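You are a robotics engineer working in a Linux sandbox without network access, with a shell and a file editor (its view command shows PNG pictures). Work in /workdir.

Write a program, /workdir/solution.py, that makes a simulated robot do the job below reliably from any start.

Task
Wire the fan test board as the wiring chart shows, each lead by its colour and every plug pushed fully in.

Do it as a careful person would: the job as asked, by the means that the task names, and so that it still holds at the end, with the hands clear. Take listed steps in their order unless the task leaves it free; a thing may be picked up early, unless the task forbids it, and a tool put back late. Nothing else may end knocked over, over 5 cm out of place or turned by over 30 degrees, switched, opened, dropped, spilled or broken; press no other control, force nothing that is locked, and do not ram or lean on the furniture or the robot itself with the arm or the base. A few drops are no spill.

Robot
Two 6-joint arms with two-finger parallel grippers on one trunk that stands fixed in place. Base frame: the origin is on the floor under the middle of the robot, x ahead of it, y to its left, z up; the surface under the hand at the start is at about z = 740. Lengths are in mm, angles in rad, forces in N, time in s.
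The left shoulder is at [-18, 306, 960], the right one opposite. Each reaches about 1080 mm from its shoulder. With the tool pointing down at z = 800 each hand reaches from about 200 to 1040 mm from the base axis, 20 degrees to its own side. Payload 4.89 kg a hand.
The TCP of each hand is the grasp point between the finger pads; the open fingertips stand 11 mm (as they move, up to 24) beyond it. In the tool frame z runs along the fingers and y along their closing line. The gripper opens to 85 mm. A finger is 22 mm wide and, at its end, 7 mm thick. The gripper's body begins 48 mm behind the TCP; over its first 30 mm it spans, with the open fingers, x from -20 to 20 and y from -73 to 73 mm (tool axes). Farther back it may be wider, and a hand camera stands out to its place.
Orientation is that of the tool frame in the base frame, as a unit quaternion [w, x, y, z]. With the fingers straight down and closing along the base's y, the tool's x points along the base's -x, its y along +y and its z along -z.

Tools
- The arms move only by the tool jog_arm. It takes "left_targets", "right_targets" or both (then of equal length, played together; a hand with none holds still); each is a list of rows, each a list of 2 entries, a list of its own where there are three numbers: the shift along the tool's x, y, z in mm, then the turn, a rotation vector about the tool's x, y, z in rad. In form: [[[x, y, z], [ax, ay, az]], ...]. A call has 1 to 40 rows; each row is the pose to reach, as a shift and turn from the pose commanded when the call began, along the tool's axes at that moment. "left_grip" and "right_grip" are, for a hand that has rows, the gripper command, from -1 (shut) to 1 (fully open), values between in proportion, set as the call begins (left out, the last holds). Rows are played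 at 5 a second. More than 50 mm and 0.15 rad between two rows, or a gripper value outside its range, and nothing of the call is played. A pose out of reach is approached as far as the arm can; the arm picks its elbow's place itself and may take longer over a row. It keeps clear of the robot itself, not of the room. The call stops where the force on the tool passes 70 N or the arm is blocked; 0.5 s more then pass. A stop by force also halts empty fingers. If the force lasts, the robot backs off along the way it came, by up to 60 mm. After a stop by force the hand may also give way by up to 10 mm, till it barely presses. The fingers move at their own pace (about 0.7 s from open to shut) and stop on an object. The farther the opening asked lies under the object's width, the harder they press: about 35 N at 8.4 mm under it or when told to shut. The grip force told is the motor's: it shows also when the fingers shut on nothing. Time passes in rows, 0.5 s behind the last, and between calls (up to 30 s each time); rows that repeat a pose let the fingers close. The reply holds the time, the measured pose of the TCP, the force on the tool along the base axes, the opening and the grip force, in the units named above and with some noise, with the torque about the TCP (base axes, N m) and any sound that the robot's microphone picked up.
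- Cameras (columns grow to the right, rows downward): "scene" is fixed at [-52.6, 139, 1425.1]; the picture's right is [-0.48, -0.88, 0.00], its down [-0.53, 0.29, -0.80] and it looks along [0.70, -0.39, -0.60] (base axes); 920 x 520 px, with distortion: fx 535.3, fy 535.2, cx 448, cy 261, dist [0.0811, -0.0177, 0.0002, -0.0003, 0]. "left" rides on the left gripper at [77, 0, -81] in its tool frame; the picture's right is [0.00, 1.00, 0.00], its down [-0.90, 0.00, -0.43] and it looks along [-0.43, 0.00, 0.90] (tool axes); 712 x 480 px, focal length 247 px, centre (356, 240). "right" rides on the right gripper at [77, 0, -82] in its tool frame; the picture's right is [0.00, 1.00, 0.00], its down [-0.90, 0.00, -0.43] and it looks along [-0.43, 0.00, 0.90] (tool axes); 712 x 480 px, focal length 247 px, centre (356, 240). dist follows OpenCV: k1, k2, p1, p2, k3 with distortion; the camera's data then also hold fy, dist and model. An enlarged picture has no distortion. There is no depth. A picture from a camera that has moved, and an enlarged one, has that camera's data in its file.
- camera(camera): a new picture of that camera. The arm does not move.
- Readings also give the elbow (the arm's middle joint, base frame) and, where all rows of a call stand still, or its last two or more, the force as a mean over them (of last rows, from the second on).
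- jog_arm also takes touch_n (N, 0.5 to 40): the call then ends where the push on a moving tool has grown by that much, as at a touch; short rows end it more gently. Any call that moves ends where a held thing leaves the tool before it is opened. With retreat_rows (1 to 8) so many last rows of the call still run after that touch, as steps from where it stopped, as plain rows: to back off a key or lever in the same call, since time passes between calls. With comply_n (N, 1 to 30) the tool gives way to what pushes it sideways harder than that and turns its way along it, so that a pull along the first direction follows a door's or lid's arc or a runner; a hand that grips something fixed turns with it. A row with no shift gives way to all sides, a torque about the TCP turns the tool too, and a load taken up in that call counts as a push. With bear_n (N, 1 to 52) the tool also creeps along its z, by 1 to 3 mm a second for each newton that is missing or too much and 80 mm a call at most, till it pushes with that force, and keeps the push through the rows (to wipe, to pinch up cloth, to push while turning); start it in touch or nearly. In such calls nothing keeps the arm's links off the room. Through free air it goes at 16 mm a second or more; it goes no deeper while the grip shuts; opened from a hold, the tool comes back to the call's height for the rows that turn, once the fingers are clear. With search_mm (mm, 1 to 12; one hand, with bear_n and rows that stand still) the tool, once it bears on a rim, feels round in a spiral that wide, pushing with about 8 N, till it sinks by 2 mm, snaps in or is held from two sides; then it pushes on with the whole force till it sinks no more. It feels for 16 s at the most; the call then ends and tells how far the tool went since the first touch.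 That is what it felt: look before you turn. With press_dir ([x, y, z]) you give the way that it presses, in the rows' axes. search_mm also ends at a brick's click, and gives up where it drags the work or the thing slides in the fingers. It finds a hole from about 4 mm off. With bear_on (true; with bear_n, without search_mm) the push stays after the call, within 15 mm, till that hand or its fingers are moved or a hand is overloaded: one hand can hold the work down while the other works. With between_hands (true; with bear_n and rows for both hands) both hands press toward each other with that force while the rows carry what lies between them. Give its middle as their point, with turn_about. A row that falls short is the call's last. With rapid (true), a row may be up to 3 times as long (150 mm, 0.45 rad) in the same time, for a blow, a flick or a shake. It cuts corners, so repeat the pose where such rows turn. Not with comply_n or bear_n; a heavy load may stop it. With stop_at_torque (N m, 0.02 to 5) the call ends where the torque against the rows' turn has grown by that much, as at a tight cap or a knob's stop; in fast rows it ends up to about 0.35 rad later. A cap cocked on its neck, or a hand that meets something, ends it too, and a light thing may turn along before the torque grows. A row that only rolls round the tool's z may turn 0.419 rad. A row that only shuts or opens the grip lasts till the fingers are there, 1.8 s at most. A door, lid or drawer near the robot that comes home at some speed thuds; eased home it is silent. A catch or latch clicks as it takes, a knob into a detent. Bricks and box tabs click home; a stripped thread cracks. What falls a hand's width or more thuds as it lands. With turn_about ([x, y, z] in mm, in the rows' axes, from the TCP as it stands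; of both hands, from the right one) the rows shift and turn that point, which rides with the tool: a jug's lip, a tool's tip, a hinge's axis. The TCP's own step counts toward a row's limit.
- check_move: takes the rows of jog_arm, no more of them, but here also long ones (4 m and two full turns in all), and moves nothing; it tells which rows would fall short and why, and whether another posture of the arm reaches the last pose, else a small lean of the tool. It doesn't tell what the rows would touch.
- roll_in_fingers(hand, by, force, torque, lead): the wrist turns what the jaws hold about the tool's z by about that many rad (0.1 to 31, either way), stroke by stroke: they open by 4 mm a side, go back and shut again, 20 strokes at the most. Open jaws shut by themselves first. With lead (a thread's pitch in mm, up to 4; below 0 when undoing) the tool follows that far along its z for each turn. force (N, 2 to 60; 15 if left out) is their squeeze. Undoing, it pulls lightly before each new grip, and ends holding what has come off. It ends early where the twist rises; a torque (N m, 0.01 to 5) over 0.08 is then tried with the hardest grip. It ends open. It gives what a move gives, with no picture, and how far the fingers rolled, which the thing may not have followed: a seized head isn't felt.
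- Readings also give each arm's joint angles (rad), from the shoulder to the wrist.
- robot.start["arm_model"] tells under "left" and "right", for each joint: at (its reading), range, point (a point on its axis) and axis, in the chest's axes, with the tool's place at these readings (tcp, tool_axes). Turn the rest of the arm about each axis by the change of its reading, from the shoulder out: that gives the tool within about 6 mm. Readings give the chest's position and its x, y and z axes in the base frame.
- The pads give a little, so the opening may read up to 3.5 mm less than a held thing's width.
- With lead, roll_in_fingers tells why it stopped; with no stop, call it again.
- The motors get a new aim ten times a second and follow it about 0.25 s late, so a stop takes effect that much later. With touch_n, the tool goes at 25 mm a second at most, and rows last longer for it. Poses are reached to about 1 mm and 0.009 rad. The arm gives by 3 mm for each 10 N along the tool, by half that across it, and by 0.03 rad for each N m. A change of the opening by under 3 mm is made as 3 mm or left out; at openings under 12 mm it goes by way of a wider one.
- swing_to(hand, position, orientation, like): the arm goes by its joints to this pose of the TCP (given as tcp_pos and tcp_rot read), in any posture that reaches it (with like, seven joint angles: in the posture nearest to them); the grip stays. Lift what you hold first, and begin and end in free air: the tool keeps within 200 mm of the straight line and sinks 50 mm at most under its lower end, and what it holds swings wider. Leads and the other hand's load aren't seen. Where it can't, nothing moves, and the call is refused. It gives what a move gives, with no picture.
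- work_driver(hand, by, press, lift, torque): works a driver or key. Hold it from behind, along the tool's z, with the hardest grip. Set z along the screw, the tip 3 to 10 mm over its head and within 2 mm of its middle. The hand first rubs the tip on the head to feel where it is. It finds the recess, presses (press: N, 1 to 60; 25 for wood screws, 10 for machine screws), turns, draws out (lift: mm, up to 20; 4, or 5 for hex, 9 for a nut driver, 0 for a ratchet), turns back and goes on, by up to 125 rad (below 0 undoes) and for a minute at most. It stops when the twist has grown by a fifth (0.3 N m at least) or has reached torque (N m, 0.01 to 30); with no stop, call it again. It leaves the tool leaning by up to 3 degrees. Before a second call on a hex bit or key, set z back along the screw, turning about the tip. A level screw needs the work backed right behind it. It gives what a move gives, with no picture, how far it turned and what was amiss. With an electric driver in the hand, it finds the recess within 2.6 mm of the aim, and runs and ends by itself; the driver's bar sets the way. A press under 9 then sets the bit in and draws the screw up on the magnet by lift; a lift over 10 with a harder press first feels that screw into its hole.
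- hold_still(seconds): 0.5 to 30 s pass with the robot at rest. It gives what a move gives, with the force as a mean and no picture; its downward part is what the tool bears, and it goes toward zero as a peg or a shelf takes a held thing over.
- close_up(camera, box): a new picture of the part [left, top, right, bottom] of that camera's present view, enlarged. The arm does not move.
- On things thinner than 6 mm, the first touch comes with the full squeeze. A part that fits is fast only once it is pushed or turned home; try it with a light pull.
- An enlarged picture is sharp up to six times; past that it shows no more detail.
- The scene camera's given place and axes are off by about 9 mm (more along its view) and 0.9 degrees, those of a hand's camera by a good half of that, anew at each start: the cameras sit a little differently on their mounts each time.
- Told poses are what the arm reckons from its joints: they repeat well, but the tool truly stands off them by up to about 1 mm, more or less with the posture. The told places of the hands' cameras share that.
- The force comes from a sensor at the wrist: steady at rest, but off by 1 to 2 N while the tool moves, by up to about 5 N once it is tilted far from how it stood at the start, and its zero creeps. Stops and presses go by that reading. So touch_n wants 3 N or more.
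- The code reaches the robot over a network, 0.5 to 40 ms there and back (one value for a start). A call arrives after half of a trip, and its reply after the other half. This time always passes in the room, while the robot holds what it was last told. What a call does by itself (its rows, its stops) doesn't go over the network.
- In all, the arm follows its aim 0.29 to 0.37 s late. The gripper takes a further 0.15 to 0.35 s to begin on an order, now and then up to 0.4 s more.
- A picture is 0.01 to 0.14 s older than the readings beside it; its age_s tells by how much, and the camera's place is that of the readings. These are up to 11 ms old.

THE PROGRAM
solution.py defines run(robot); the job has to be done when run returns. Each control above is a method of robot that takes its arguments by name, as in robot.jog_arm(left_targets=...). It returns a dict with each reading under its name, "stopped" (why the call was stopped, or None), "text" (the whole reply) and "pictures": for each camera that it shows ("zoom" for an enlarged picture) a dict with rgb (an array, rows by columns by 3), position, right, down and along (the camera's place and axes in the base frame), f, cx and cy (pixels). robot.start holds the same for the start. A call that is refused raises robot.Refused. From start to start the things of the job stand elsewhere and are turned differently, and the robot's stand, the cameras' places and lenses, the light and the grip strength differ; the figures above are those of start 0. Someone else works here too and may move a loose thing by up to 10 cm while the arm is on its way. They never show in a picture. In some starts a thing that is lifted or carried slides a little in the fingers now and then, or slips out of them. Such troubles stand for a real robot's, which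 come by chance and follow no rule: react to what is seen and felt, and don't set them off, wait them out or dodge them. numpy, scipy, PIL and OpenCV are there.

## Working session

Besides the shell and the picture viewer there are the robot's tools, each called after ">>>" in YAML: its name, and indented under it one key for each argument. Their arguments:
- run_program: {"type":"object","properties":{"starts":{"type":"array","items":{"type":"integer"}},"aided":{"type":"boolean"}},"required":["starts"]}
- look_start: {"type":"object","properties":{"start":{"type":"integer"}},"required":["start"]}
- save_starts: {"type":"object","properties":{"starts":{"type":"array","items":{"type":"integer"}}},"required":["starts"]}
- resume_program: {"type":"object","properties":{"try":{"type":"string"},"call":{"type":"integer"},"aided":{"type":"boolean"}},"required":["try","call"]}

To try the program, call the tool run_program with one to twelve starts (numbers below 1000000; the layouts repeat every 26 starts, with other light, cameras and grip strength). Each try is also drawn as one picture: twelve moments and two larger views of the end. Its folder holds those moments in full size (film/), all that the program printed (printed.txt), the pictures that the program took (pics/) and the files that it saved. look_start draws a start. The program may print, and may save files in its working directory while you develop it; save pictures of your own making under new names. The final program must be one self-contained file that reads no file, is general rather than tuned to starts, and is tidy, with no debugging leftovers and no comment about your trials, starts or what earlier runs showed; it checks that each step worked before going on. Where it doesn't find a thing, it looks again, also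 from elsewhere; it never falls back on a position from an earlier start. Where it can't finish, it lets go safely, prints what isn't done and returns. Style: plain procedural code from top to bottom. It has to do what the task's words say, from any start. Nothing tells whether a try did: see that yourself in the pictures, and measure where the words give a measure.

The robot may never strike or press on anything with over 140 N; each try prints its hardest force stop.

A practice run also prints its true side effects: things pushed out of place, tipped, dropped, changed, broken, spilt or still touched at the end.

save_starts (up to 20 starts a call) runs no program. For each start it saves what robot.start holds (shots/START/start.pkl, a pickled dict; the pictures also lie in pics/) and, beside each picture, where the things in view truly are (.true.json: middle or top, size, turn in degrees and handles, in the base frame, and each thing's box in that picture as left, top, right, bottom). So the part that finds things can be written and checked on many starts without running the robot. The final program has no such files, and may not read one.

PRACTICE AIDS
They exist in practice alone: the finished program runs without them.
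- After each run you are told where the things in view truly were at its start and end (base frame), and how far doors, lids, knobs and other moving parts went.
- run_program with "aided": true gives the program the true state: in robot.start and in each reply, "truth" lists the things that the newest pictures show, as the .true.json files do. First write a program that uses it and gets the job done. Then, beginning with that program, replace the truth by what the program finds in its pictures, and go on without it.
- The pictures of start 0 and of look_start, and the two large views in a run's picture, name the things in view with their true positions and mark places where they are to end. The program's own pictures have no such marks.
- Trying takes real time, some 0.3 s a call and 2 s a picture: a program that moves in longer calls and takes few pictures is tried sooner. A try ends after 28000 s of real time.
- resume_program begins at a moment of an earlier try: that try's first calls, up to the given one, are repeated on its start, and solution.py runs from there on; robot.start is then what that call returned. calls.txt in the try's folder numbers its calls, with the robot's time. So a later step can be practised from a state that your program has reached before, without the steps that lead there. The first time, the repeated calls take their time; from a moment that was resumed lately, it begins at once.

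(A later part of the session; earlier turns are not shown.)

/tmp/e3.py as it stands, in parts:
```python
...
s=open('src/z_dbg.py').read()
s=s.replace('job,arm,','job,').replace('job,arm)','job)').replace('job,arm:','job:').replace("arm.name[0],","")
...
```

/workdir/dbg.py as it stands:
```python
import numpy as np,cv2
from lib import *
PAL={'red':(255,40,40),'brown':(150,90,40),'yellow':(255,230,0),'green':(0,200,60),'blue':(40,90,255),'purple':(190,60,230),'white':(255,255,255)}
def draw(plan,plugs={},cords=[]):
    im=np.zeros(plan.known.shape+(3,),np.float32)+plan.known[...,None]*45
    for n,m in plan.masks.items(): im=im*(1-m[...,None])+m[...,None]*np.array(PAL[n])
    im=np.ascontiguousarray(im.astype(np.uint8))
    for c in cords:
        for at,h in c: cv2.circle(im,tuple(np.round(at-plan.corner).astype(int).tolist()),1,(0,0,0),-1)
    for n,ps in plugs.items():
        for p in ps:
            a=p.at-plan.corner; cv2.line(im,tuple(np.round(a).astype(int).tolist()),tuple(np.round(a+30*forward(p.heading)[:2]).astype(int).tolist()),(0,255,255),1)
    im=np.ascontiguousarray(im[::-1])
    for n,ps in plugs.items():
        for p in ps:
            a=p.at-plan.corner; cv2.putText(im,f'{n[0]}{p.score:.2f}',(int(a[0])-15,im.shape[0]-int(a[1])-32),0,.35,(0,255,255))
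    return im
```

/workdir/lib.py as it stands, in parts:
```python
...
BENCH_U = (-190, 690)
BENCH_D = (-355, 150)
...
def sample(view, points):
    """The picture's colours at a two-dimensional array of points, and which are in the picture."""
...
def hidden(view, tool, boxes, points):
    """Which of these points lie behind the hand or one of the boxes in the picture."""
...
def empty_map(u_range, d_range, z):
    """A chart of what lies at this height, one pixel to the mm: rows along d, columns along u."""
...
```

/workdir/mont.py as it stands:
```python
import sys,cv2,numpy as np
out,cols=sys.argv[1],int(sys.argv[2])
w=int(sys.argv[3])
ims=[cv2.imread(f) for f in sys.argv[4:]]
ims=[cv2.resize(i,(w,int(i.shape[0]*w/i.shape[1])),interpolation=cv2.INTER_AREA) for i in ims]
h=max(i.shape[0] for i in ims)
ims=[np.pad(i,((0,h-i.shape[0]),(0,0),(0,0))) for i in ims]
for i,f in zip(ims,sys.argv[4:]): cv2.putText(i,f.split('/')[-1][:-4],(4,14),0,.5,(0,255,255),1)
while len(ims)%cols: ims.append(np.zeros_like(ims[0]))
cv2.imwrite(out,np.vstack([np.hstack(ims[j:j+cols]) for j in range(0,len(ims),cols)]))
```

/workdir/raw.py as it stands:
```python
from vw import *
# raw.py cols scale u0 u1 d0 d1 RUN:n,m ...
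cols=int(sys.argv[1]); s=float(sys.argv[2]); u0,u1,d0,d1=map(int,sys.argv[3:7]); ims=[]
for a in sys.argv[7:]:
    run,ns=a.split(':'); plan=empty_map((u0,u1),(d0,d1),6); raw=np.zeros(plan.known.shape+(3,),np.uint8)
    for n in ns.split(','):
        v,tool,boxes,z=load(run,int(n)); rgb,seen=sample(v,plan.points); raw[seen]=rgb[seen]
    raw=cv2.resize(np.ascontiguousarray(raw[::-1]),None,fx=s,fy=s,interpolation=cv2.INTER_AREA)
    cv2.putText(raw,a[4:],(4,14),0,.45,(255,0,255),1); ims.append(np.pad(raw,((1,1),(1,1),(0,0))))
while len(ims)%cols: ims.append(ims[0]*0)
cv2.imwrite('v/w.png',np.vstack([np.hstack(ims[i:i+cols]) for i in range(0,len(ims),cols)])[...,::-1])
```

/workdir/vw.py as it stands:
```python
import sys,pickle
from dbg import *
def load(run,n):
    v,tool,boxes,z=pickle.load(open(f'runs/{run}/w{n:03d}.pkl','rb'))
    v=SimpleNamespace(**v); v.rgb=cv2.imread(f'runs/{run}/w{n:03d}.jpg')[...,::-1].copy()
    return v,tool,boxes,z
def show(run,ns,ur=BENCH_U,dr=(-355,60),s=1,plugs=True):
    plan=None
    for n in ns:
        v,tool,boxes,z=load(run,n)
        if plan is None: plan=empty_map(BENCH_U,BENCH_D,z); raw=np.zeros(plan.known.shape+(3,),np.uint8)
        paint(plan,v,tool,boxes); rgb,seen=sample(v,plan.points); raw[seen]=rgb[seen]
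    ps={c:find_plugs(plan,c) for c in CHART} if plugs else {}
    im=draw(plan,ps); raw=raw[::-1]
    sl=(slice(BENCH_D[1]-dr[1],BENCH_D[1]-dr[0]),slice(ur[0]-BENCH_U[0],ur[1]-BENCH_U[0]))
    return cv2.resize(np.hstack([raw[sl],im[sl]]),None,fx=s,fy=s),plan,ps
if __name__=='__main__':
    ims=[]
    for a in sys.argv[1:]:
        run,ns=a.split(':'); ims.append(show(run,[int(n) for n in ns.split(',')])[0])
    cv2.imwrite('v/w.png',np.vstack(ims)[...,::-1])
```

View /workdir/v/w.png

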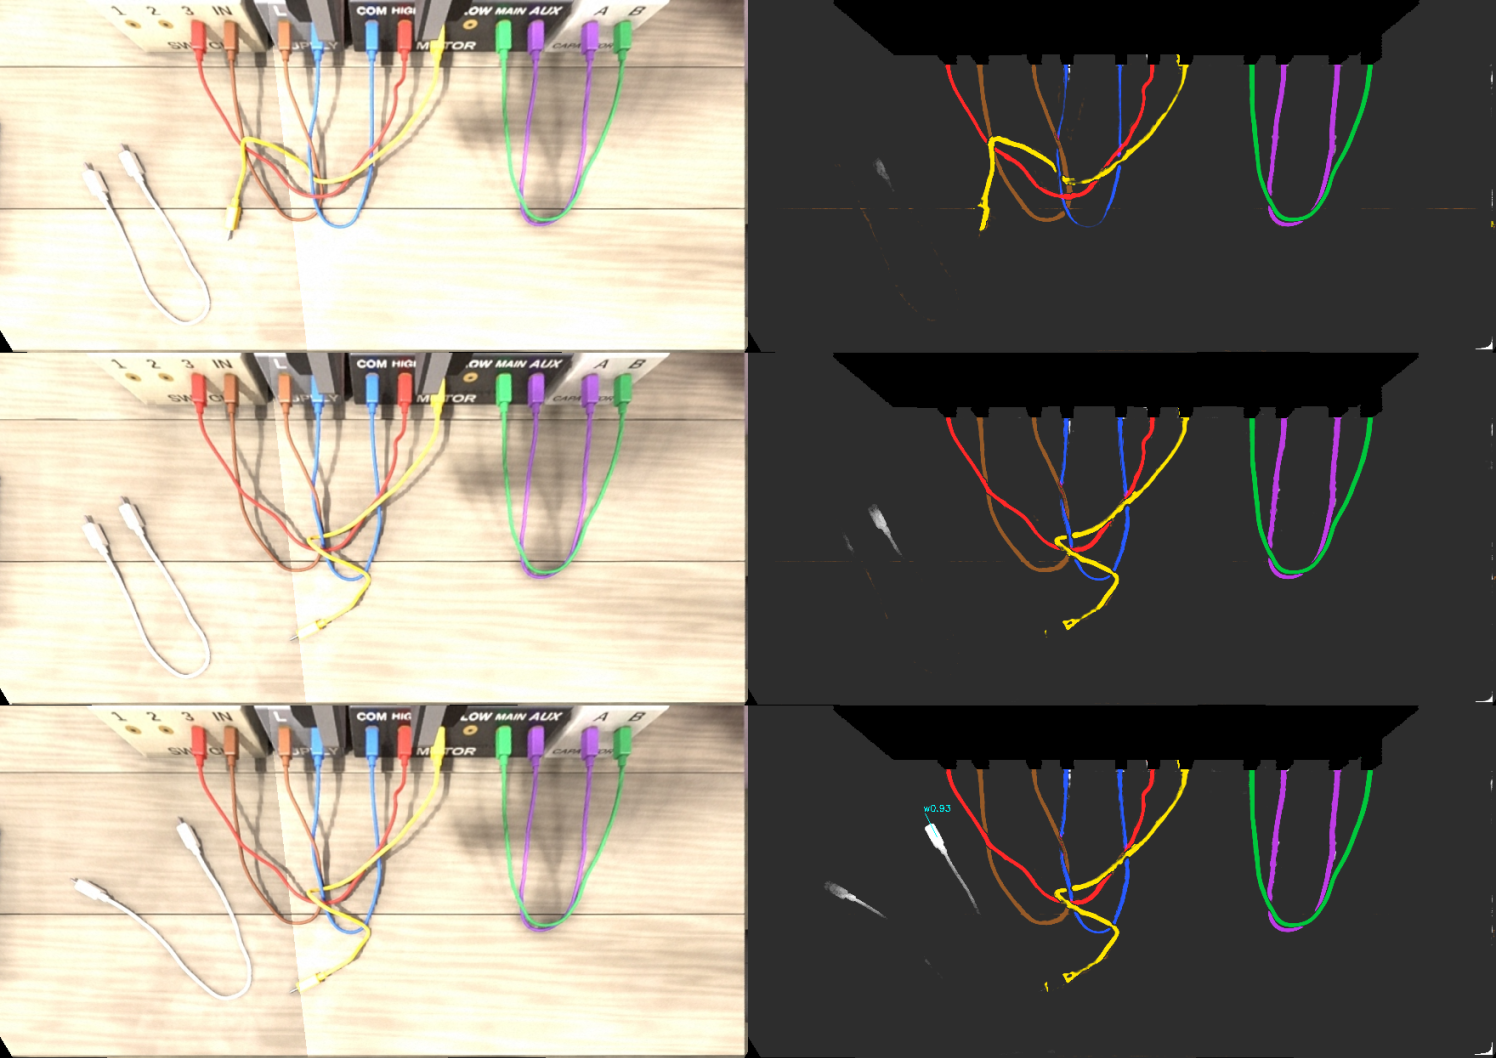

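```bash
cd /workdir && cat > ex.py <<'E'
import sys,glob
from vw import *
run=sys.argv[1]
for n in range(int(sys.argv[2]),int(sys.argv[3])):
    v,tool,boxes,z=load(run,n)
    plan=empty_map(BENCH_U,BENCH_D,z); rgb,seen=sample(v,plan.points); us=seen&~hidden(v,tool,boxes,plan.points)
    print(n,'eye',v.pose[:3,3].round().astype(int),'f %d'%v.f,'pic mean',v.rgb.mean((0,1)).astype(int),'bench',np.median(rgb[us],0).astype(int),'clip %.2f'%(rgb[us].max(-1)>252).mean())
E
python ex.py 019_start24 1 16; python ex.py 019_start24 95 106; cat > ex2.py <<'E'
import glob
from vw import *
for d in sorted(glob.glob('runs/01[789]_start*')):
    run=d[5:]; L=[]
    for n in range(1,40):
        v,tool,boxes,z=load(run,n)
        if v.pose[2,3]>380 and z<10: L.append(np.median(v.rgb[240:,:,1]))
    print(run[2:3]+run[9:].rjust(3),'%d-%d'%(min(L),max(L)),end=' | ')
E
python ex2.py
```

```text
1 eye [ 250 -228  398] f 413 pic mean [229 218 194] bench [252 237 207] clip 0.50
2 eye [ 250 -228  398] f 416 pic mean [199 187 167] bench [243 222 196] clip 0.33
3 eye [ 415 -160  267] f 559 pic mean [214 199 177] bench [226 206 180] clip 0.03
4 eye [ 251 -230  397] f 414 pic mean [229 221 198] bench [253 242 212] clip 0.54
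5 eye [ 251 -229  397] f 416 pic mean [207 200 182] bench [253 242 213] clip 0.54
6 eye [ 425 -133  266] f 557 pic mean [204 189 166] bench [214 194 169] clip 0.01
7 eye [ 251 -229  396] f 413 pic mean [228 219 196] bench [253 239 210] clip 0.52
8 eye [ 251 -229  396] f 414 pic mean [209 201 183] bench [253 241 212] clip 0.53
9 eye [608  -2 266] f 545 pic mean [219 204 188] bench [253 242 216] clip 0.53
10 eye [ 248 -229  397] f 410 pic mean [225 214 190] bench [251 233 204] clip 0.44
11 eye [ 249 -229  397] f 416 pic mean [206 198 180] bench [252 239 210] clip 0.50
12 eye [616 -41 267] f 548 pic mean [219 201 179] bench [250 228 200] clip 0.38
13 eye [ 250 -228  398] f 415 pic mean [222 209 184] bench [247 225 197] clip 0.36
14 eye [ 250 -228  398] f 419 pic mean [202 192 172] bench [250 230 202] clip 0.41
15 eye [ 155 -180  268] f 406 pic mean [215 201 176] bench [238 217 187] clip 0.30
95 eye [ 250 -227  398] f 410 pic mean [226 213 189] bench [250 231 202] clip 0.42
96 eye [ 250 -227  398] f 416 pic mean [204 194 175] bench [252 235 206] clip 0.47
97 eye [ 667 -345  267] f 398 pic mean [177 169 155] bench [254 247 218] clip 0.72
98 eye [ 686 -341  267] f 398 pic mean [176 169 156] bench [254 250 221] clip 0.74
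99 eye [  5 -84 266] f 390 pic mean [231 215 191] bench [247 225 197] clip 0.36
100 eye [350 -83 267] f 398 pic mean [204 191 174] bench [249 229 203] clip 0.40
101 eye [ 78 -34 327] f 602 pic mean [234 221 202] bench [253 240 213] clip 0.54
102 eye [270 -34 327] f 613 pic mean [215 202 180] bench [247 227 197] clip 0.38
103 eye [ -14 -160  266] f 863 pic mean [246 232 207] bench [253 236 209] clip 0.57
104 eye [ 250 -229  398] f 412 pic mean [218 202 178] bench [238 216 190] clip 0.25
105 eye [ 250 -229  398] f 418 pic mean [205 198 180] bench [253 243 214] clip 0.54
7 11 86-125 | 7 12 96-163 | 7 13 127-191 | 7 15 90-133 | 7 16 108-163 | 7  3 95-156 | 7  4 81-143 | 7  9 86-140 | 8 12 95-154 | 8 15 93-131 | 8 16 101-156 | 8 17 79-162 | 8 18 113-178 | 8 19 98-146 | 8 20 77-146 | 8 21 90-168 | 8 22 77-147 | 8  9 84-143 | 9 22 76-145 | 9 23 94-185 | 9 24 169-237 | 9 25 94-136 | 9 26 85-158 | 9 27 92-159 | 9 28 65-125 | 9 31 94-143 | 9 32 84-124 | 9 33 101-158 | 9 34 72-186 | 9 36 76-142 | 
```

>>> save_starts:
  starts: [100,101,102,103,104,105,106,107,108,109,110,111,112,113,114,115,116,117,118,119]

```text
shots/100: start.pkl, pics/000_scene.true.json, pics/000_right.true.json, pics/000_left.true.json
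shots/101: start.pkl, pics/000_scene.true.json, pics/000_right.true.json, pics/000_left.true.json
shots/102: start.pkl, pics/000_scene.true.json, pics/000_right.true.json, pics/000_left.true.json
shots/103: start.pkl, pics/000_scene.true.json, pics/000_right.true.json, pics/000_left.true.json
shots/104: start.pkl, pics/000_scene.true.json, pics/000_right.true.json, pics/000_left.true.json
shots/105: start.pkl, pics/000_scene.true.json, pics/000_right.true.json, pics/000_left.true.json
shots/106: start.pkl, pics/000_scene.true.json, pics/000_right.true.json, pics/000_left.true.json
shots/107: start.pkl, pics/000_scene.true.json, pics/000_right.true.json, pics/000_left.true.json
shots/108: start.pkl, pics/000_scene.true.json, pics/000_right.true.json, pics/000_left.true.json
shots/109: start.pkl, pics/000_scene.true.json, pics/000_right.true.json, pics/000_left.true.json
shots/110: start.pkl, pics/000_scene.true.json, pics/000_right.true.json, pics/000_left.true.json
shots/111: start.pkl, pics/000_scene.true.json, pics/000_right.true.json, pics/000_left.true.json
shots/112: start.pkl, pics/000_scene.true.json, pics/000_right.true.json, pics/000_left.true.json
shots/113: start.pkl, pics/000_scene.true.json, pics/000_right.true.json, pics/000_left.true.json
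shots/114: start.pkl, pics/000_scene.true.json, pics/000_right.true.json, pics/000_left.true.json
shots/115: start.pkl, pics/000_scene.true.json, pics/000_right.true.json, pics/000_left.true.json
shots/116: start.pkl, pics/000_scene.true.json, pics/000_right.true.json, pics/000_left.true.json
shots/117: start.pkl, pics/000_scene.true.json, pics/000_right.true.json, pics/000_left.true.json
shots/118: start.pkl, pics/000_scene.true.json, pics/000_right.true.json, pics/000_left.true.json
shots/119: start.pkl, pics/000_scene.true.json, pics/000_right.true.json, pics/000_left.true.json
```

```bash
cd /workdir && for k in 33 31 34 26 23; do echo "== $k"; python lg.py 019_start$k | grep -E "LAY|ASIDE|STOP|FAILED|MOVED|unconf|EMPTY" | cut -c1-150 | head -34; done
```

```text
== 33
 584.9 LAY white [(50 -71 h59 s0.69)] c288 w45 | lay l25 lift to [280.0, -230.0] h108 cost 1.76
 636.1 LAY white [(44 -75 h59 s0.78)] c310 w50 | lay l155 drag to [133.0, -104.0] h83 cost 14.55
 658.3 mv STOP touch_n: 9.0 at [285.3, -130.2, 65.7] to [308.9, -124.7, 33.2] F [-0.3, -0.2, -0.4] op 2.9 TOUCH | landed []
 703.5 LAY white [(103 -108 h56 s0.71)] c360 w65 | lay l225 drag to [98.0, -127.0] h87 cost 8.50
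 713.9 mv STOP touch_n: 3.5 at [308.9, -157.6, 29.5] to [308.6, -159.7, 25.2] F [0.4, 0.0, 1.9] op 18.0 TOUCH
 763.7 LAY white [(103 -108 h56 s0.71)] c409 w80 | lay l175 drag to [231.0, -141.0] h90 cost 8.99
 826.3 mv STOP touch_n: 3.5 at [235.6, -170.5, 29.7] to [234.6, -169.9, 27.1] F [0.4, -0.3, 1.0] op 18.0 TOUCH | push False h 14 3.0/10 5.0/14 5.0/22 
 882.2 ASIDE | lay l0 aside to [180.0, -230.0] h97 cost 0.88
 901.9 MOVED SWITCH 1 | landed [(148 -257 h114 s0.95)]
 952.4 mv STOP bear_n: 12 at [3.3, -30.2, 77.8] to F [1.1, -1.5, -0.6] op 12.0 the right: [0.7, -3.6, 4.1] | SANK | push False h 15 0.9/16 5.0/9 5.3/1
 964.9 ASIDE | lay l0 aside to [180.0, -230.0] h97 cost 0.62
 983.9 MOVED SWITCH 1 | landed [(164 -235 h109 s0.96)]
1032.2 mv STOP bear_n: 12 at [3.3, -29.0, 77.8] to F [0.4, -1.2, -0.2] op 12.0 the right: [-0.8, -3.6, 3.4] | SANK | push False h 16 2.5/16 6.5/8 6.8/
1044.8 ASIDE | lay l0 aside to [100.0, -230.0] h95 cost 0.80
1062.1 MOVED SWITCH 1 | landed [(103 -231 h90 s0.92)]
1111.0 mv STOP bear_n: 12 at [4.2, -29.6, 78.1] to F [-0.3, -1.3, -1.8] op 12.0 the right: [0.2, -3.2, 4.5] | SANK | push False h 17 2.4/16 6.0/9 6.3/
1123.5 ASIDE | lay l0 aside to [180.0, -230.0] h97 cost 0.68
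1142.9 MOVED SWITCH 1 | landed [(162 -235 h103 s0.95)]
1190.9 mv STOP bear_n: 12 at [3.1, -30.7, 77.7] to F [0.5, -1.5, -0.5] op 12.0 the right: [-0.6, -3.0, 4.4] | SANK | push False h 18 2.5/16 6.2/8 6.5/
1204.5 ASIDE | lay l0 aside to [180.0, -230.0] h97 cost 0.76
1223.9 MOVED SWITCH 1 | landed [(144 -248 h106 s0.93)]
1274.0 mv STOP bear_n: 12 at [3.9, -30.2, 78.3] to F [-0.9, -1.0, -0.1] op 12.0 the right: [0.1, -3.3, 5.1] | SANK | push False h 19 2.6/16 6.3/9 6.5/
1286.5 ASIDE | lay l0 aside to [180.0, -230.0] h97 cost 0.60
1306.1 MOVED SWITCH 1 | landed [(162 -239 h95 s0.94)]
1354.5 mv STOP bear_n: 12 at [3.4, -29.1, 78.1] to F [0.8, -0.9, 0.2] op 12.0 the right: [0.0, -3.1, 4.8] | SANK | push False h 20 1.8/16 5.4/8 5.7/18
1367.0 ASIDE | lay l0 aside to [180.0, -230.0] h97 cost 0.58
1386.4 MOVED SWITCH 1 | landed [(145 -244 h104 s0.93)]
1435.2 mv STOP bear_n: 12 at [2.8, -29.7, 76.3] to F [0.5, -1.4, -0.1] op 12.0 the right: [-0.1, -3.3, 4.2] | SANK | push False h 21 3.0/15 6.3/8 6.6/
1447.7 ASIDE | lay l0 aside to [180.0, -230.0] h97 cost 0.61
1467.1 MOVED SWITCH 1 | landed [(157 -235 h104 s0.94)]
1516.0 mv STOP bear_n: 12 at [3.6, -29.9, 77.7] to F [0.7, -1.0, -0.2] op 12.0 the right: [-0.1, -3.3, 5.0] | SANK | push False h 22 2.5/16 6.1/8 6.4/
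1528.5 ASIDE | lay l0 aside to [180.0, -230.0] h97 cost 0.56
1547.7 MOVED SWITCH 1 | landed [(157 -235 h103 s0.94)]
1596.5 mv STOP bear_n: 12 at [5.3, -30.4, 77.4] to F [-0.4, -0.6, -0.2] op 12.0 the right: [-1.1, -3.4, 3.3] | SANK | push False h 23 1.5/16 4.9/8 5.2
== 31
 348.0 mv STOP touch_n: 3.5 at [264.2, -66.2, 59.9] to [267.3, -53.6, 27.1] F [0.4, -2.1, 1.7] op 17.9 TOUCH
 351.4 FAILED MOTOR MED
 360.9 unconfirmed 0 False
 360.9 LAY yellow [(280 -41 h-21 s0.71)] c181 w26 | lay l205 drag to [198.0, -88.0] h-72 cost 7.78 | landed [(216 -152 h-81 s0.74)]
 429.3 mv STOP touch_n: 3.5 at [202.4, -156.0, 30.3] to [203.4, -156.0, 27.1] F [1.6, 0.3, 2.8] op 17.5 TOUCH | push False h 8 3.8/14 delta [-1.4, 3.9
 465.8 ASIDE | lay l0 aside to [240.0, -230.0] h-96 cost 0.60
 482.6 MOVED MOTOR MED | landed [(276 -224 h-89 s0.96)]
 539.4 LAY purple [(412 -161 h21 s0.78), (418 -143 h29 s0.76)] c251 w37 | lay l25 lift to [20.0, -110.0] h69 cost 3.76 | landed [(363 -129 h-68 s0.95)
 657.8 LAY purple [] c296 w43 | lay l75 drag to [376.0, -135.0] h86 cost 7.34
 678.4 mv STOP touch_n: 9.0 at [280.3, -126.5, 54.7] to [471.4, -140.0, 31.8] F [-2.7, 2.4, 0.7] op 1.9 TOUCH | landed []
 700.9 LAY purple [] c324 w50 | lay l115 drag to [270.0, -164.0] h61 cost 5.44 | landed [(288 -179 h72 s0.83)]
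 797.0 mv STOP touch_n: 3.5 at [408.0, -164.6, 31.8] to [410.0, -164.2, 27.1] F [1.6, 0.9, 0.9] op 22.8 TOUCH
 800.5 FAILED CAPACITOR B
 895.7 mv STOP bear_n: 12 at [383.5, -36.2, 79.4] to F [1.1, -0.8, 0.8] op 12.2 the right: [1.1, -5.2, 0.5] | SANK | push False h 13 -5.7/20 1.2/12 1.
 908.2 ASIDE | lay l0 aside to [360.0, -110.0] h56 cost 0.53
 919.9 MOVED MOTOR MAIN | landed [(370 -108 h69 s0.96)]
 961.1 mv STOP bear_n: 12 at [383.8, -34.5, 78.8] to F [1.2, -0.9, 0.0] op 12.2 the right: [1.0, -3.2, 4.8] | SANK | push False h 14 1.7/22 5.2/12 6.0
 970.5 ASIDE | lay l0 aside to [380.0, -130.0] h58 cost 0.56
 982.5 MOVED MOTOR MAIN | landed [(376 -128 h81 s0.90)]
1027.0 mv STOP bear_n: 12 at [384.4, -32.5, 78.8] to F [-0.2, -0.4, 0.6] op 12.2 the right: [-0.3, -3.8, 5.6] | SANK | push False h 15 2.8/24 7.4/12 7
1038.6 ASIDE | lay l0 aside to [320.0, -190.0] h84 cost 0.47
1053.3 MOVED MOTOR MAIN | landed [(340 -183 h109 s0.89)]
1140.3 ASIDE | lay l0 aside to [300.0, -210.0] h-56 cost 2.49
1162.4 MOVED MOTOR LOW | landed [(-5 -121 h49 s0.97), (298 -209 h-67 s0.95)]
== 34
 340.0 unconfirmed 0 False
 340.0 LAY purple [(633 25 h-18 s0.95), (587 40 h-18 s0.85)] c176 w26 | lay l65 lift to [340.0, -230.0] h54 cost 3.57 | landed [(350 -220 h47 s0.97), 
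 554.4 mv STOP bear_n: 12 at [383.7, -30.7, 82.0] to F [-0.2, -0.2, 0.3] op 12.1 the right: [0.6, -2.4, 5.9] | SANK | push False h 12 5.6/20 8.7/12 9.
 565.2 ASIDE | lay l0 aside to [360.0, -110.0] h56 cost 0.73
 576.5 MOVED MOTOR MAIN | landed [(330 -35 h113 s0.63)]
 589.5 LAY green [(330 -35 h113 s0.63)] c292 w42 | landed [(330 -35 h113 s0.65)]
 592.2 LAY green [(330 -35 h113 s0.65)] c298 w44 | landed [(330 -35 h113 s0.65)]
 594.9 LAY green [(330 -35 h113 s0.65)] c302 w46 | landed [(330 -35 h113 s0.65)]
 597.6 LAY green [(330 -35 h113 s0.65)] c306 w48 | landed [(330 -35 h113 s0.65)]
 600.2 LAY green [(330 -35 h113 s0.65)] c310 w50 | landed [(330 -35 h113 s0.65)]
 602.8 LAY green [(330 -35 h113 s0.65)] c314 w52 | landed [(330 -35 h113 s0.65)]
 605.4 LAY green [(330 -35 h113 s0.65)] c318 w54 | landed [(330 -35 h113 s0.65)]
 608.0 LAY green [(330 -35 h113 s0.65)] c322 w56 | landed [(330 -35 h113 s0.65)]
 635.1 ASIDE | lay l0 aside to [300.0, -130.0] h-49 cost 2.56
 655.1 MOVED MOTOR LOW | landed [(302 -131 h-49 s0.98), (-33 -209 h81 s0.94)]
 738.0 MOVED SWITCH 1
 816.6 LAY green [] c440 w73 | lay l170 drag to [449.0, -34.0] h31 cost 15.38
 835.0 mv STOP touch_n: 9.0 at [460.4, -160.9, 63.8] to [551.4, -199.6, 31.8] F [-3.2, 2.6, 0.5] op 2.4 TOUCH | landed []
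 853.3 LAY green [] c467 w80 | lay l65 drag to [366.0, -98.0] h31 cost 2.83
 867.3 mv STOP touch_n: 9.0 at [352.0, -121.1, 49.6] to [411.1, -170.9, 31.8] F [-3.1, 5.1, -1.2] op 2.4 TOUCH | landed [(353 -39 h-28 s0.69)]
 874.7 LAY green [(353 -39 h-28 s0.69)] c496 w87 | lay l35 lift to [340.0, -170.0] h77 cost 1.08
 892.5 mv STOP touch_n: 9.0 at [326.6, -115.7, 84.5] to [398.0, -182.2, 31.8] F [-1.4, 3.6, -2.4] op 2.4 TOUCH | landed [(350 -47 h-34 s0.73)]
 911.4 mv STOP touch_n: 3.5 at [327.1, -82.0, 42.7] to [331.1, -77.7, 27.1] F [-0.4, 1.0, 0.8] op 17.2 TOUCH
 914.6 FAILED MOTOR MAIN
 921.2 unconfirmed 0 False
 921.2 LAY green [(346 -65 h-53 s0.69)] c527 w93 | lay l35 lift to [380.0, -90.0] h18 cost 1.32
 936.9 mv STOP touch_n: 9.0 at [311.9, -106.7, 99.7] to [400.0, -145.6, 31.8] F [-0.8, 0.5, 0.0] op 2.4 TOUCH | landed [(310 -47 h-2 s0.73)]
 954.8 mv STOP touch_n: 3.5 at [299.8, -81.7, 31.8] to [300.7, -80.5, 27.1] F [-0.2, -0.0, 2.1] op 17.2 TOUCH
 958.0 FAILED MOTOR MAIN
 970.1 mv STOP touch_n: 3.5 at [303.3, -85.2, 30.4] to [303.5, -85.7, 27.1] F [-0.0, 0.9, 3.0] op 18.5 TOUCH
 981.7 FAILED MOTOR MAIN
 984.5 LAY green [(317 -30 h-12 s0.65)] c576 w103 | lay l65 drag to [363.0, -119.0] h52 cost 3.77 | landed [(405 -93 h-10 s0.93)]
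== 26
 501.1 mv STOP touch_n: 3.5 at [60.4, -55.4, 51.3] to [56.9, -47.1, 31.0] F [-1.0, 1.0, 1.7] op 22.8 TOUCH
 504.3 FAILED SWITCH 3
 528.0 mv STOP touch_n: 3.5 at [61.1, -51.6, 50.6] to [57.6, -44.3, 31.0] F [-1.2, 0.5, 1.9] op 22.8 TOUCH
 531.3 FAILED SWITCH 3
 544.6 LAY red [(48 -29 h59 s0.93)] c277 w43 | lay l15 lift to [40.0, -110.0] h68 cost 3.53
 567.9 mv STOP touch_n: 3.5 at [94.4, -77.0, 35.4] to [86.7, -61.2, 21.8] F [-1.5, -0.1, -0.2] op 22.8 TOUCH | landed [(44 -20 h60 s0.90)]
 586.2 LAY red [(44 -20 h60 s0.90)] c292 w46 | lay l145 drag to [137.0, -85.0] h65 cost 4.77 | landed [(103 -108 h47 s0.78)]
 677.2 ASIDE | lay l0 aside to [340.0, -110.0] h-66 cost 1.89
 698.5 MOVED MOTOR LOW | landed [(-10 -95 h67 s0.96), (341 -108 h-67 s0.95)]
 784.2 MOVED MOTOR LOW
 825.9 mv STOP bear_n: 12 at [348.4, -30.2, 78.9] to F [-0.7, -0.4, -0.1] op 12.0 the right: [1.6, -3.3, 4.2] | SANK | push False h 15 3.6/22 7.2/12 7
 837.8 ASIDE | lay l0 aside to [320.0, -110.0] h-73 cost 0.81
 849.6 MOVED MOTOR LOW | landed [(305 -117 h-45 s0.97)]
== 23
 85.8 FAILED SWITCH IN
 89.1 LAY brown [(69 -96 h20 s0.80)] c46 w8 | lay l55 lift to [40.0, -170.0] h15 cost 2.96 | landed [(21 -163 h35 s0.92)]
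 356.0 LAY yellow [(253 -66 h-21 s0.83), (263 -83 h-9 s0.66)] c174 w26 | lay l145 drag to [201.0, -91.0] h-78 cost 7.29 | landed [(210 -135 h-77 s0.82
 394.8 LAY yellow [(210 -135 h-77 s0.82), (204 -121 h-70 s0.70)] c190 w29 | lay l85 drag to [346.0, -217.0] h67 cost 5.77
 418.2 mv STOP touch_n: 9.0 at [190.6, -185.3, 56.9] to [448.9, -260.4, 33.2] F [-0.9, 4.6, 0.0] op 2.4 TOUCH | landed [(268 -125 h-50 s0.87), (249 -1
 591.6 LAY yellow [(268 -125 h-50 s0.85), (249 -119 h-61 s0.84)] c287 w44 | lay l25 lift to [580.0, -230.0] h-64 cost 4.32 | landed [(569 -228 h-89 s0
 760.4 ASIDE | lay l0 aside to [280.0, -210.0] h-46 cost 2.01
 780.4 MOVED MOTOR LOW | landed [(278 -210 h-59 s0.99), (-16 -134 h49 s0.96)]
```

```bash
cd /workdir; grep -E "push|plug_in" runs/019_start33/log.txt | tail -28 | cut -c1-200; python mont.py v/w.png 5 1750 runs/019_start33/h01[3-7].jpg runs/019_start33/h02[3-7].jpg; ls runs/019_start33/h0*.jpg | tail -1
```

```text
 993.9  plug_in (164 -236 h108 s0.96) SWITCH 1 tilt 0.22 roll 0.15  op 24 cost 0.28
1042.9   push False h 16 2.5/16 6.5/8 6.8/17 7.4/24 7.7/32 14.0/27 14.3/33 18.9/33 19.1/40 19.2/48 delta [1.6, 19.1, 4.8] F [-1.0, -49.0, -2.0]
1072.2  plug_in (103 -231 h90 s0.96) SWITCH 1 tilt 0.22 roll 0.15  op 24 cost 0.30
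1121.6   push False h 17 2.4/16 6.0/9 6.3/17 6.7/24 8.5/29 10.2/34 19.0/24 19.3/32 19.5/39 19.6/47 delta [1.3, 19.4, 8.4] F [-3.0, -47.0, -0.0]
1152.7  plug_in (163 -236 h101 s0.94) SWITCH 1 tilt 0.22 roll 0.15  op 24 cost 0.28
1202.6   push False h 18 2.5/16 6.2/8 6.5/16 7.1/23 7.5/31 15.0/24 15.2/33 20.2/30 20.3/39 20.5/44 20.6/53 delta [1.0, 20.4, 6.1] F [-5.0, -53.0, -1.0]
1234.2  plug_in (145 -248 h104 s0.96) SWITCH 1 tilt 0.22 roll 0.15  op 24 cost 0.28
1284.6   push False h 19 2.6/16 6.3/9 6.5/17 6.9/24 8.9/29 10.8/34 19.7/22 19.9/29 20.1/38 20.2/47 delta [1.0, 20.2, 9.4] F [-4.0, -47.0, 3.0]
1316.3  plug_in (162 -239 h95 s0.96) SWITCH 1 tilt 0.22 roll 0.15  op 24 cost 0.30
1365.1   push False h 20 1.8/16 5.4/8 5.7/18 5.9/24 7.0/31 14.5/23 14.6/32 16.6/34 18.2/40 18.4/49 delta [0.9, 18.3, 6.8] F [-4.0, -50.0, 0.0]
1396.9  plug_in (145 -245 h104 s0.95) SWITCH 1 tilt 0.22 roll 0.15  op 24 cost 0.30
1445.8   push False h 21 3.0/15 6.3/8 6.6/16 7.1/23 7.4/31 15.8/23 15.9/30 18.3/34 19.8/39 19.9/47 delta [0.6, 19.9, 5.6] F [-1.0, -48.0, -1.0]
1477.5  plug_in (158 -235 h104 s0.94) SWITCH 1 tilt 0.22 roll 0.15  op 24 cost 0.28
1526.6   push False h 22 2.5/16 6.1/8 6.4/17 6.9/24 7.7/31 12.6/29 14.0/34 19.6/30 19.8/38 20.0/46 delta [1.3, 20.0, 6.9] F [0.0, -46.0, 1.0]
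1558.0  plug_in (157 -235 h101 s0.95) SWITCH 1 tilt 0.22 roll 0.15  op 24 cost 0.29
1607.1   push False h 23 1.5/16 4.9/8 5.2/16 5.3/23 6.8/31 12.1/28 15.0/28 18.5/30 18.7/39 18.9/46 delta [2.1, 18.7, 5.9] F [-4.0, -47.0, -0.0]
1645.1  plug_in (155 -234 h99 s0.95) SWITCH 1 tilt 0.22 roll 0.15  op 24 cost 0.29
1694.7   push False h 24 2.4/16 5.7/8 6.0/16 6.4/23 7.4/31 14.9/22 15.0/31 19.2/30 19.4/38 19.6/45 19.9/54 delta [1.0, 19.7, 6.3] F [-4.0, -55.0, -1.0]
1726.2  plug_in (156 -233 h100 s0.96) SWITCH 1 tilt 0.22 roll 0.15  op 24 cost 0.29
1775.1   push False h 25 2.6/16 5.3/8 5.7/16 6.3/22 6.8/32 12.2/30 13.7/34 18.7/32 18.8/40 18.9/46 delta [0.9, 18.9, 6.2] F [-1.0, -47.0, -1.0]
1807.0  plug_in (159 -236 h104 s0.96) SWITCH 1 tilt 0.22 roll 0.15  op 24 cost 0.29
1856.6   push False h 26 3.2/16 6.8/8 7.1/17 7.3/24 8.2/31 16.3/22 16.4/29 18.4/33 20.4/38 20.5/46 delta [0.9, 20.4, 6.6] F [-1.0, -46.0, -1.0]
1888.3  plug_in (156 -233 h99 s0.95) SWITCH 1 tilt 0.22 roll 0.15  op 24 cost 0.28
1939.3   push False h 27 2.5/15 6.0/8 6.3/16 6.5/23 7.2/30 14.7/24 14.8/32 19.4/31 19.6/38 19.8/46 delta [2.3, 19.7, 6.2] F [-1.0, -47.0, -1.0]
1971.0  plug_in (159 -231 h99 s0.95) SWITCH 1 tilt 0.22 roll 0.15  op 24 cost 0.30
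2020.7   push False h 28 2.3/16 5.6/8 5.9/16 6.5/23 7.2/30 14.4/24 14.5/32 19.2/29 19.5/37 19.7/45 20.0/53 delta [0.8, 19.8, 5.4] F [-4.0, -53.0, -3.0]
2052.0  plug_in (163 -236 h101 s0.94) SWITCH 1 tilt 0.22 roll 0.15  op 24 cost 0.28
2105.8   push True h 29 4.5/9 5.0/16 5.2/24 R12.0 6.1/6 7.2/12 8.5/18 8.6/26 9.5/32 R12.0 6.8/7 7.9/13 8.1/22 8.4/30 17.2/20 delta [0.2, 17.3, -0.5] F [-3.0, -20.0, -0.0]
runs/019_start33/h029.jpg
```

View /workdir/v/w.png

```text
read_image /workdir/v/w.png failed: ret.returncode=1, ret.stderr=b'convert: the picture is 8750x2358 pixels; each side may be at most 4096\n'
```

```bash
cd /workdir && python mont.py v/w.png 4 400 runs/019_start33/h01[2-6].jpg runs/019_start33/h02[789].jpg && grep -E "push|plug_in" runs/019_start33/log.txt | sed -n '25,31p' | cut -c1-220; python raw.py 2 1.7 -60 440 -300 10 019_start33:44,45 019_start33:$(grep -o "survey c[0-9]* w[0-9]*" runs/019_start33/log.txt | tail -2 | head -1 | sed 's/.*w//' | awk '{print $1-1","$1}') && cp v/w.png v/a.png && python mont.py v/w.png 4 425 runs/019_start33/h01[2-6].jpg runs/019_start33/h02[789].jpg && python - <<'E'
import cv2,numpy as np
a=cv2.imread('/workdir/v/a.png'); b=cv2.imread('/workdir/v/w.png'); w=min(a.shape[1],b.shape[1]); cv2.imwrite('/workdir/v/w.png',np.vstack([a[:,:w],b[:,:w]]))
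E
```

```text
 516.4  plug_in (-92 -143 h54 s0.97) MOTOR LOW tilt 0.50 roll -0.00  op 24 lean 0.25 cost 1.09
 560.9   push True h 13 9.0/7 10.9/16 14.9/15 delta [-0.1, 14.8, 0.1] F [-2.0, -15.0, -1.0]
 814.5  plug_in (229 -174 h127 s0.87) SWITCH 1 tilt 0.35 roll 0.15  op 18 slide 0 wd 12 cost 2.06
 880.5   push False h 14 3.0/10 5.0/14 5.0/22 5.4/29 R12.5 5.8/6 6.7/13 7.0/21 7.2/29 15.2/22 15.3/30 15.5/39 R12.0 5.9/7 6.2/15 7.8/22 11.8/22 15.6/23 15.7/30 16.0/39 16.0/47 delta [0.4, 15.9, 2.1] F [-7.0, -47.0, -1.0]
 913.0  plug_in (149 -257 h113 s0.95) SWITCH 1 tilt 0.22 roll 0.15  op 24 cost 0.28
 963.0   push False h 15 0.9/16 5.0/9 5.3/18 5.8/25 6.1/32 14.2/24 14.3/32 16.5/34 19.1/37 19.4/46 delta [0.3, 19.3, 5.7] F [-1.0, -47.0, -0.0]
 993.9  plug_in (164 -236 h108 s0.96) SWITCH 1 tilt 0.22 roll 0.15  op 24 cost 0.28
```

View /workdir/v/w.png

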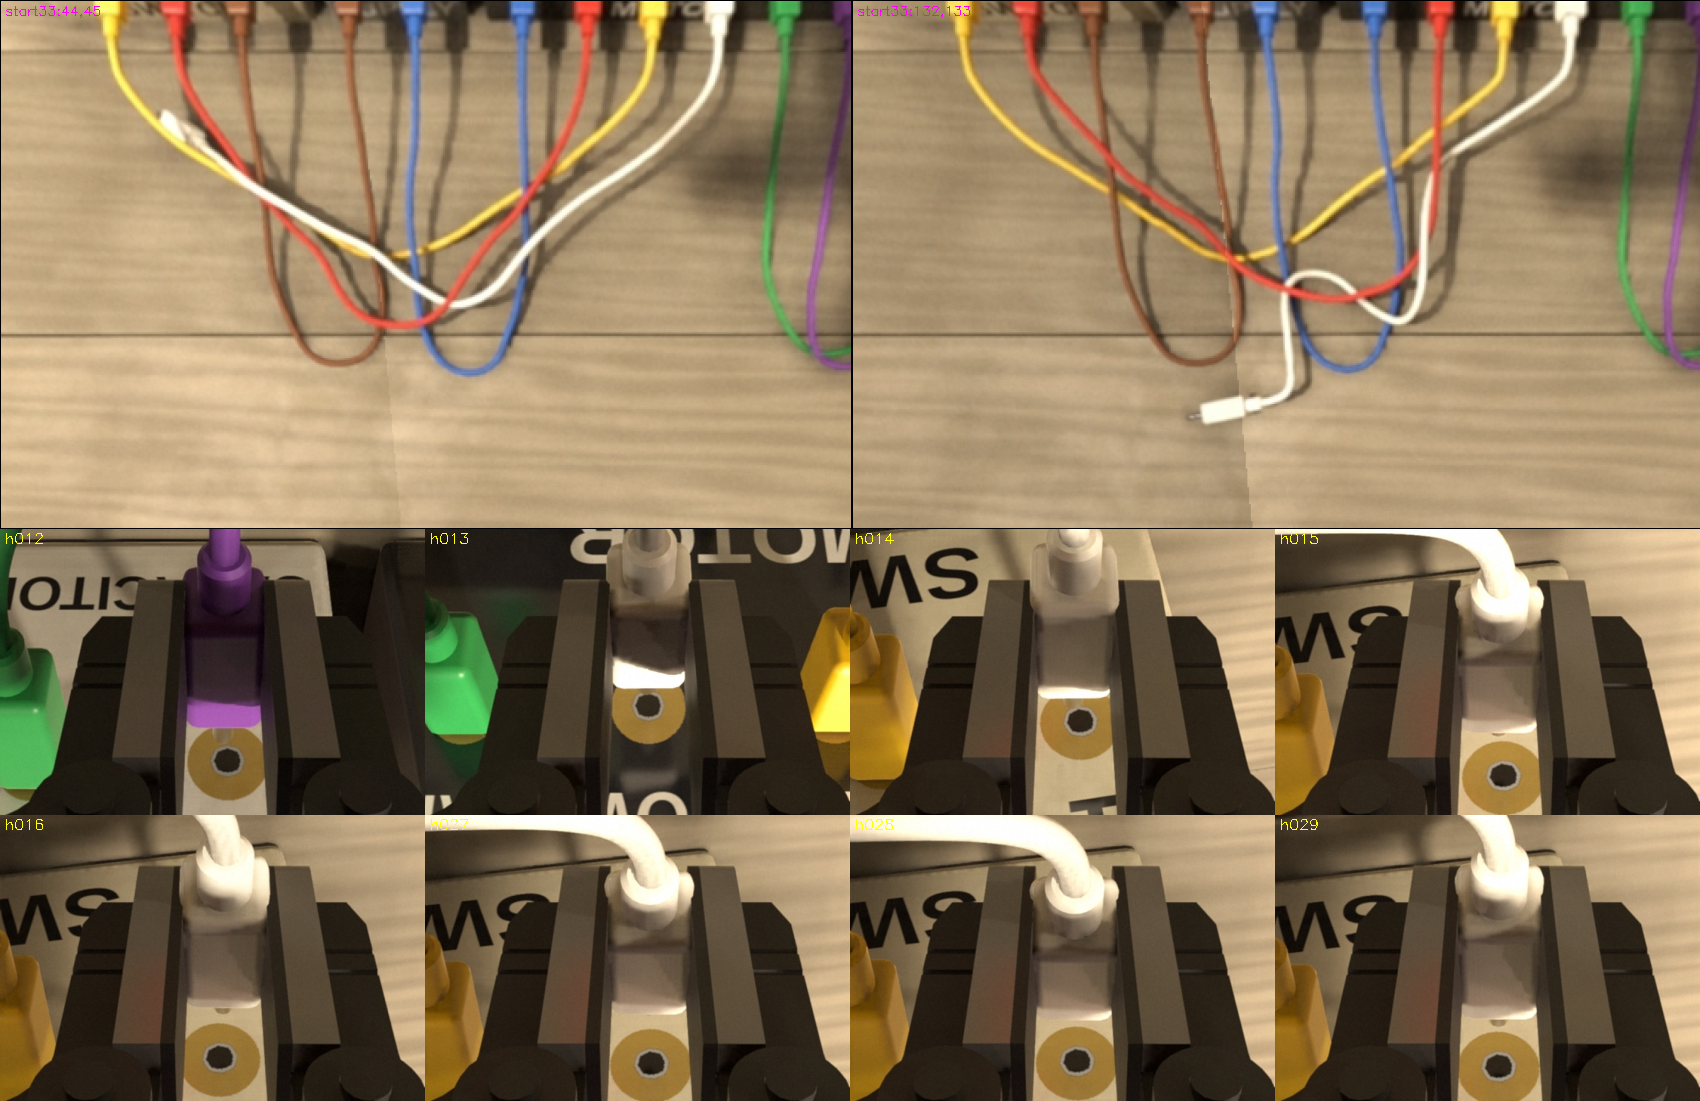

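```bash
cd /workdir && cat > fs.py <<'E'
import glob,re,sys
for f in sorted(glob.glob(sys.argv[1])):
    L=open(f).read().split('\n'); s=None; last=None
    for l in L:
        if 'plug_in' in l: pi=l[16:]; s=None
        m=re.search(r"bear_n.*the right: \[(.*?)\]|bear_n.*the left: \[(.*?)\]",l)
        if 'bear_n' in l: s=(re.findall(r'\[[-\d., ]+\]',l)[-1],'sank' in l,l[-60:])
        if ' push ' in l and s:
            sock=re.search(r'\) (\w+ \w+)',pi)[1]
            if (f,sock)!=last or 'True' in l: print(f[6:8]+f[13:-8].replace('t','_'),s[0],re.sub(r' F .*','',l[14:])[:150])
            last=(f,sock)
E
python fs.py 'runs/01[6-9]_start*/log.txt'; grep -m1 "bear_n" runs/019_start33/log.txt | cut -c90-; ls *.py *.sh; cat build.sh; cat t4.py | head -20
```

```text
16_1 [3.8, -2.7, 3.2] False h 13 2.4/23 8.0/14 8.4/27 R0.0 10.4/0 delta [-0.8, 10.5, 5.3]
16_1 [1.9, -4.0, 3.2] False h 15 2.1/22 6.7/13 7.1/22 7.5/33 R0.0 10.6/0 delta [0.6, 10.5, 4.6]
16_12 [-2.4, -4.3, 4.8] False h 12 2.6/25 7.3/14 7.6/26 R0.0 10.9/1 delta [1.5, 10.8, 6.7]
16_13 [0.8, -4.1, -4.7] True h 14 -1.0/16 3.1/7 3.8/14 5.0/21 5.2/28 R11.8 6.9/6 8.1/12 9.2/17 13.6/15 delta [-0.3, 13.6, -4.0]
16_2 [-0.6, -4.0, 5.0] False h 13 2.4/18 6.9/10 7.2/19 7.8/29 R0.0 10.1/0 delta [1.8, 10.1, 6.9]
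16_3 [-1.3, -7.5, 1.8] True h 9 1.4/16 9.3/10 9.5/18 9.9/27 R12.0 7.1/7 7.8/14 9.0/20 13.3/20 delta [2.1, 13.3, 3.2]
16_3 [0.0, -3.6, 1.8] True h 11 2.6/23 6.7/14 7.6/22 7.7/33 R12.0 8.0/8 11.4/9 11.8/20 15.2/22 19.7/19 delta [0.4, 19.8, 7.0]
16_4 [-0.1, -3.6, 3.6] False h 12 5.7/21 9.7/11 10.1/23 10.3/34 R0.0 10.4/-1 delta [-0.0, 10.3, 5.4]
16_4 [0.2, -15.8, -2.2] True h 13 0.4/24 delta [-0.3, 16.6, -1.1]
16_8 [1.4, -10.9, -0.9] True h 7 1.4/24 12.6/12 13.0/26 R11.9 6.9/9 10.4/12 delta [-1.9, 10.4, 1.2]
17_15 [1.8, -9.5, 0.8] True h 2 1.6/19 11.6/10 11.9/19 11.9/30 R12.0 6.8/8 7.9/14 12.1/15 delta [-1.8, 12.1, 2.5]
17_15 [2.6, -8.2, 0.7] True h 6 2.1/20 10.8/11 11.1/19 11.7/30 R12.0 7.0/10 7.8/16 9.2/23 13.3/25 delta [-2.2, 13.2, 2.7]
17_15 [2.2, -6.6, 4.7] False h 9 0.3/21 7.3/13 7.5/23 8.4/30 R0.0 10.4/0 delta [-2.0, 10.4, 6.7]
17_15 [1.8, -8.7, -0.6] True h 11 2.2/21 11.3/12 11.7/23 11.8/34 R12.0 7.3/8 10.9/10 12.6/19 delta [-1.1, 12.6, 1.2]
17_15 [0.8, -7.8, 0.4] True h 15 -7.5/22 1.9/12 2.2/22 5.8/18 10.0/23 delta [-1.9, 10.0, 1.9]
17_9 [2.4, -7.9, 0.2] True h 9 2.0/20 10.5/13 10.8/19 11.7/27 R12.0 6.4/11 6.6/18 8.5/26 10.5/29 15.5/28 delta [-1.5, 15.5, 2.5]
17_9 [3.3, -3.8, 6.8] False h 11 3.5/20 8.0/12 8.3/21 10.7/27 R0.0 10.8/0 delta [-3.8, 10.7, 10.2]
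18_16 [1.3, -4.6, 3.1] False h 9 2.5/22 7.5/13 8.3/21 8.7/31 12.3/33 16.6/32 19.0/37 19.1/48 delta [-2.1, 19.0, 4.9]
18_17 [1.0, -3.3, 1.6] False h 13 2.8/22 8.0/12 8.3/24 8.4/33 8.9/44 15.7/35 15.9/46 delta [-0.5, 15.8, 4.9]
18_22 [1.7, -7.9, 1.6] True h 1 2.7/17 10.8/9 11.2/18 12.1/25 R11.9 6.3/7 6.9/17 7.6/24 8.4/31 12.4/31 delta [-0.2, 12.3, 1.6]
19_24 [1.6, 0.2, 0.5] False h 10 5.8/13 delta [-1.4, 5.7, 1.7]
19_25 [0.5, -5.0, -5.0] True h 14 -0.3/20 5.0/12 5.6/20 5.9/33 R12.0 6.8/8 10.0/11 10.9/22 12.3/30 16.3/28 delta [-0.3, 16.3, -2.0]
19_26 [1.6, -3.3, 4.2] False h 15 3.6/22 7.2/12 7.8/21 8.5/31 13.4/28 18.1/27 20.5/30 20.6/42 20.8/54 delta [-1.4, 20.7, 6.3]
19_31 [0.9, -0.1, 1.2] False h 8 3.8/14 delta [-1.4, 3.9, 2.9]
19_31 [1.1, -5.2, 0.5] False h 13 -5.7/20 1.2/12 1.8/20 2.0/31 3.9/40 9.1/35 15.3/29 19.4/29 20.5/40 20.5/49 delta [-0.3, 20.5, 3.7]
19_33 [0.7, -3.6, 4.1] False h 15 0.9/16 5.0/9 5.3/18 5.8/25 6.1/32 14.2/24 14.3/32 16.5/34 19.1/37 19.4/46 delta [0.3, 19.3, 5.7]
19_34 [0.6, -2.4, 5.9] False h 12 5.6/20 8.7/12 9.2/22 12.3/26 16.0/25 21.3/20 21.5/31 21.8/43 22.3/54 delta [-0.4, 22.2, 10.9]
e right tool went since the first touch: [0.7, -3.6, 4.1] | stopped in row 10 (right hand): it sank and bears again, or is held from two sides; the commanded pose is now the measured one
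ba_x.py
base_x.py
build.sh
cv_x.py
dbg.py
ed.py
ev.py
evs.py
ex.py
ex2.py
exp1.py
fs.py
lg.py
lib.py
mkres.py
mont.py
p.py
px.py
px2.py
raw.py
solution.py
t1.py
t2.py
t3.py
t4.py
t5.py
t6.py
t7.py
t8.py
t9.py
t_board.py
t_show.py
vw.py
cd /workdir; cat src/[a-f]_*.py > lib.py; if [ "$1" = final ]; then cp lib.py solution.py; else cat lib.py src/z_dbg.py > solution.py; fi; python -c "import lib"
from vw import *
import time,re,sys,glob
class Fake:
    def check_move(s,**k): return {'text':'every row is in reach'}
def setmap(job,run,ns):
    job.bench=empty_map(BENCH_U,BENCH_D,6)
    for n in ns: paint(job.bench,*load(run,n)[:3])
    note_plugs(job)
def job_at(run,c=None,ns=None):
    f=sorted(glob.glob(f'runs/{run}/c0*.pkl'))[0] if c is None else f'runs/{run}/c{c:04d}.pkl'
    d,pics=pickle.load(open(f,'rb')); job=SimpleNamespace(**d); job.robot=Fake()
    if ns is None:
        w=2 if c is None else int(re.search(r'survey c%d w(\d+)'%c,open(f'runs/{run}/log.txt').read())[1]); ns=(w-1,w)
    setmap(job,run,ns); return job
def desc(ch):
    if ch is None: return '-'
    return '%.1f'%ch.cost+('L%d'%(100*abs(ch.grip[2,1])) if abs(ch.grip[2,1])>.1 else '')+('s%d'%np.linalg.norm((ch.grip-ch.landing)[:2,3]) if ch.withdrawal[2]<9 else '')
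RUNS='016_start1 016_start2 016_start3 016_start4 013_start5 016_start7 016_start8 016_start9 013_start10 016_start11 016_start12 016_start13 013_start14 013_start16'.split()
if __name__=='__main__':
  for run in RUNS:
```

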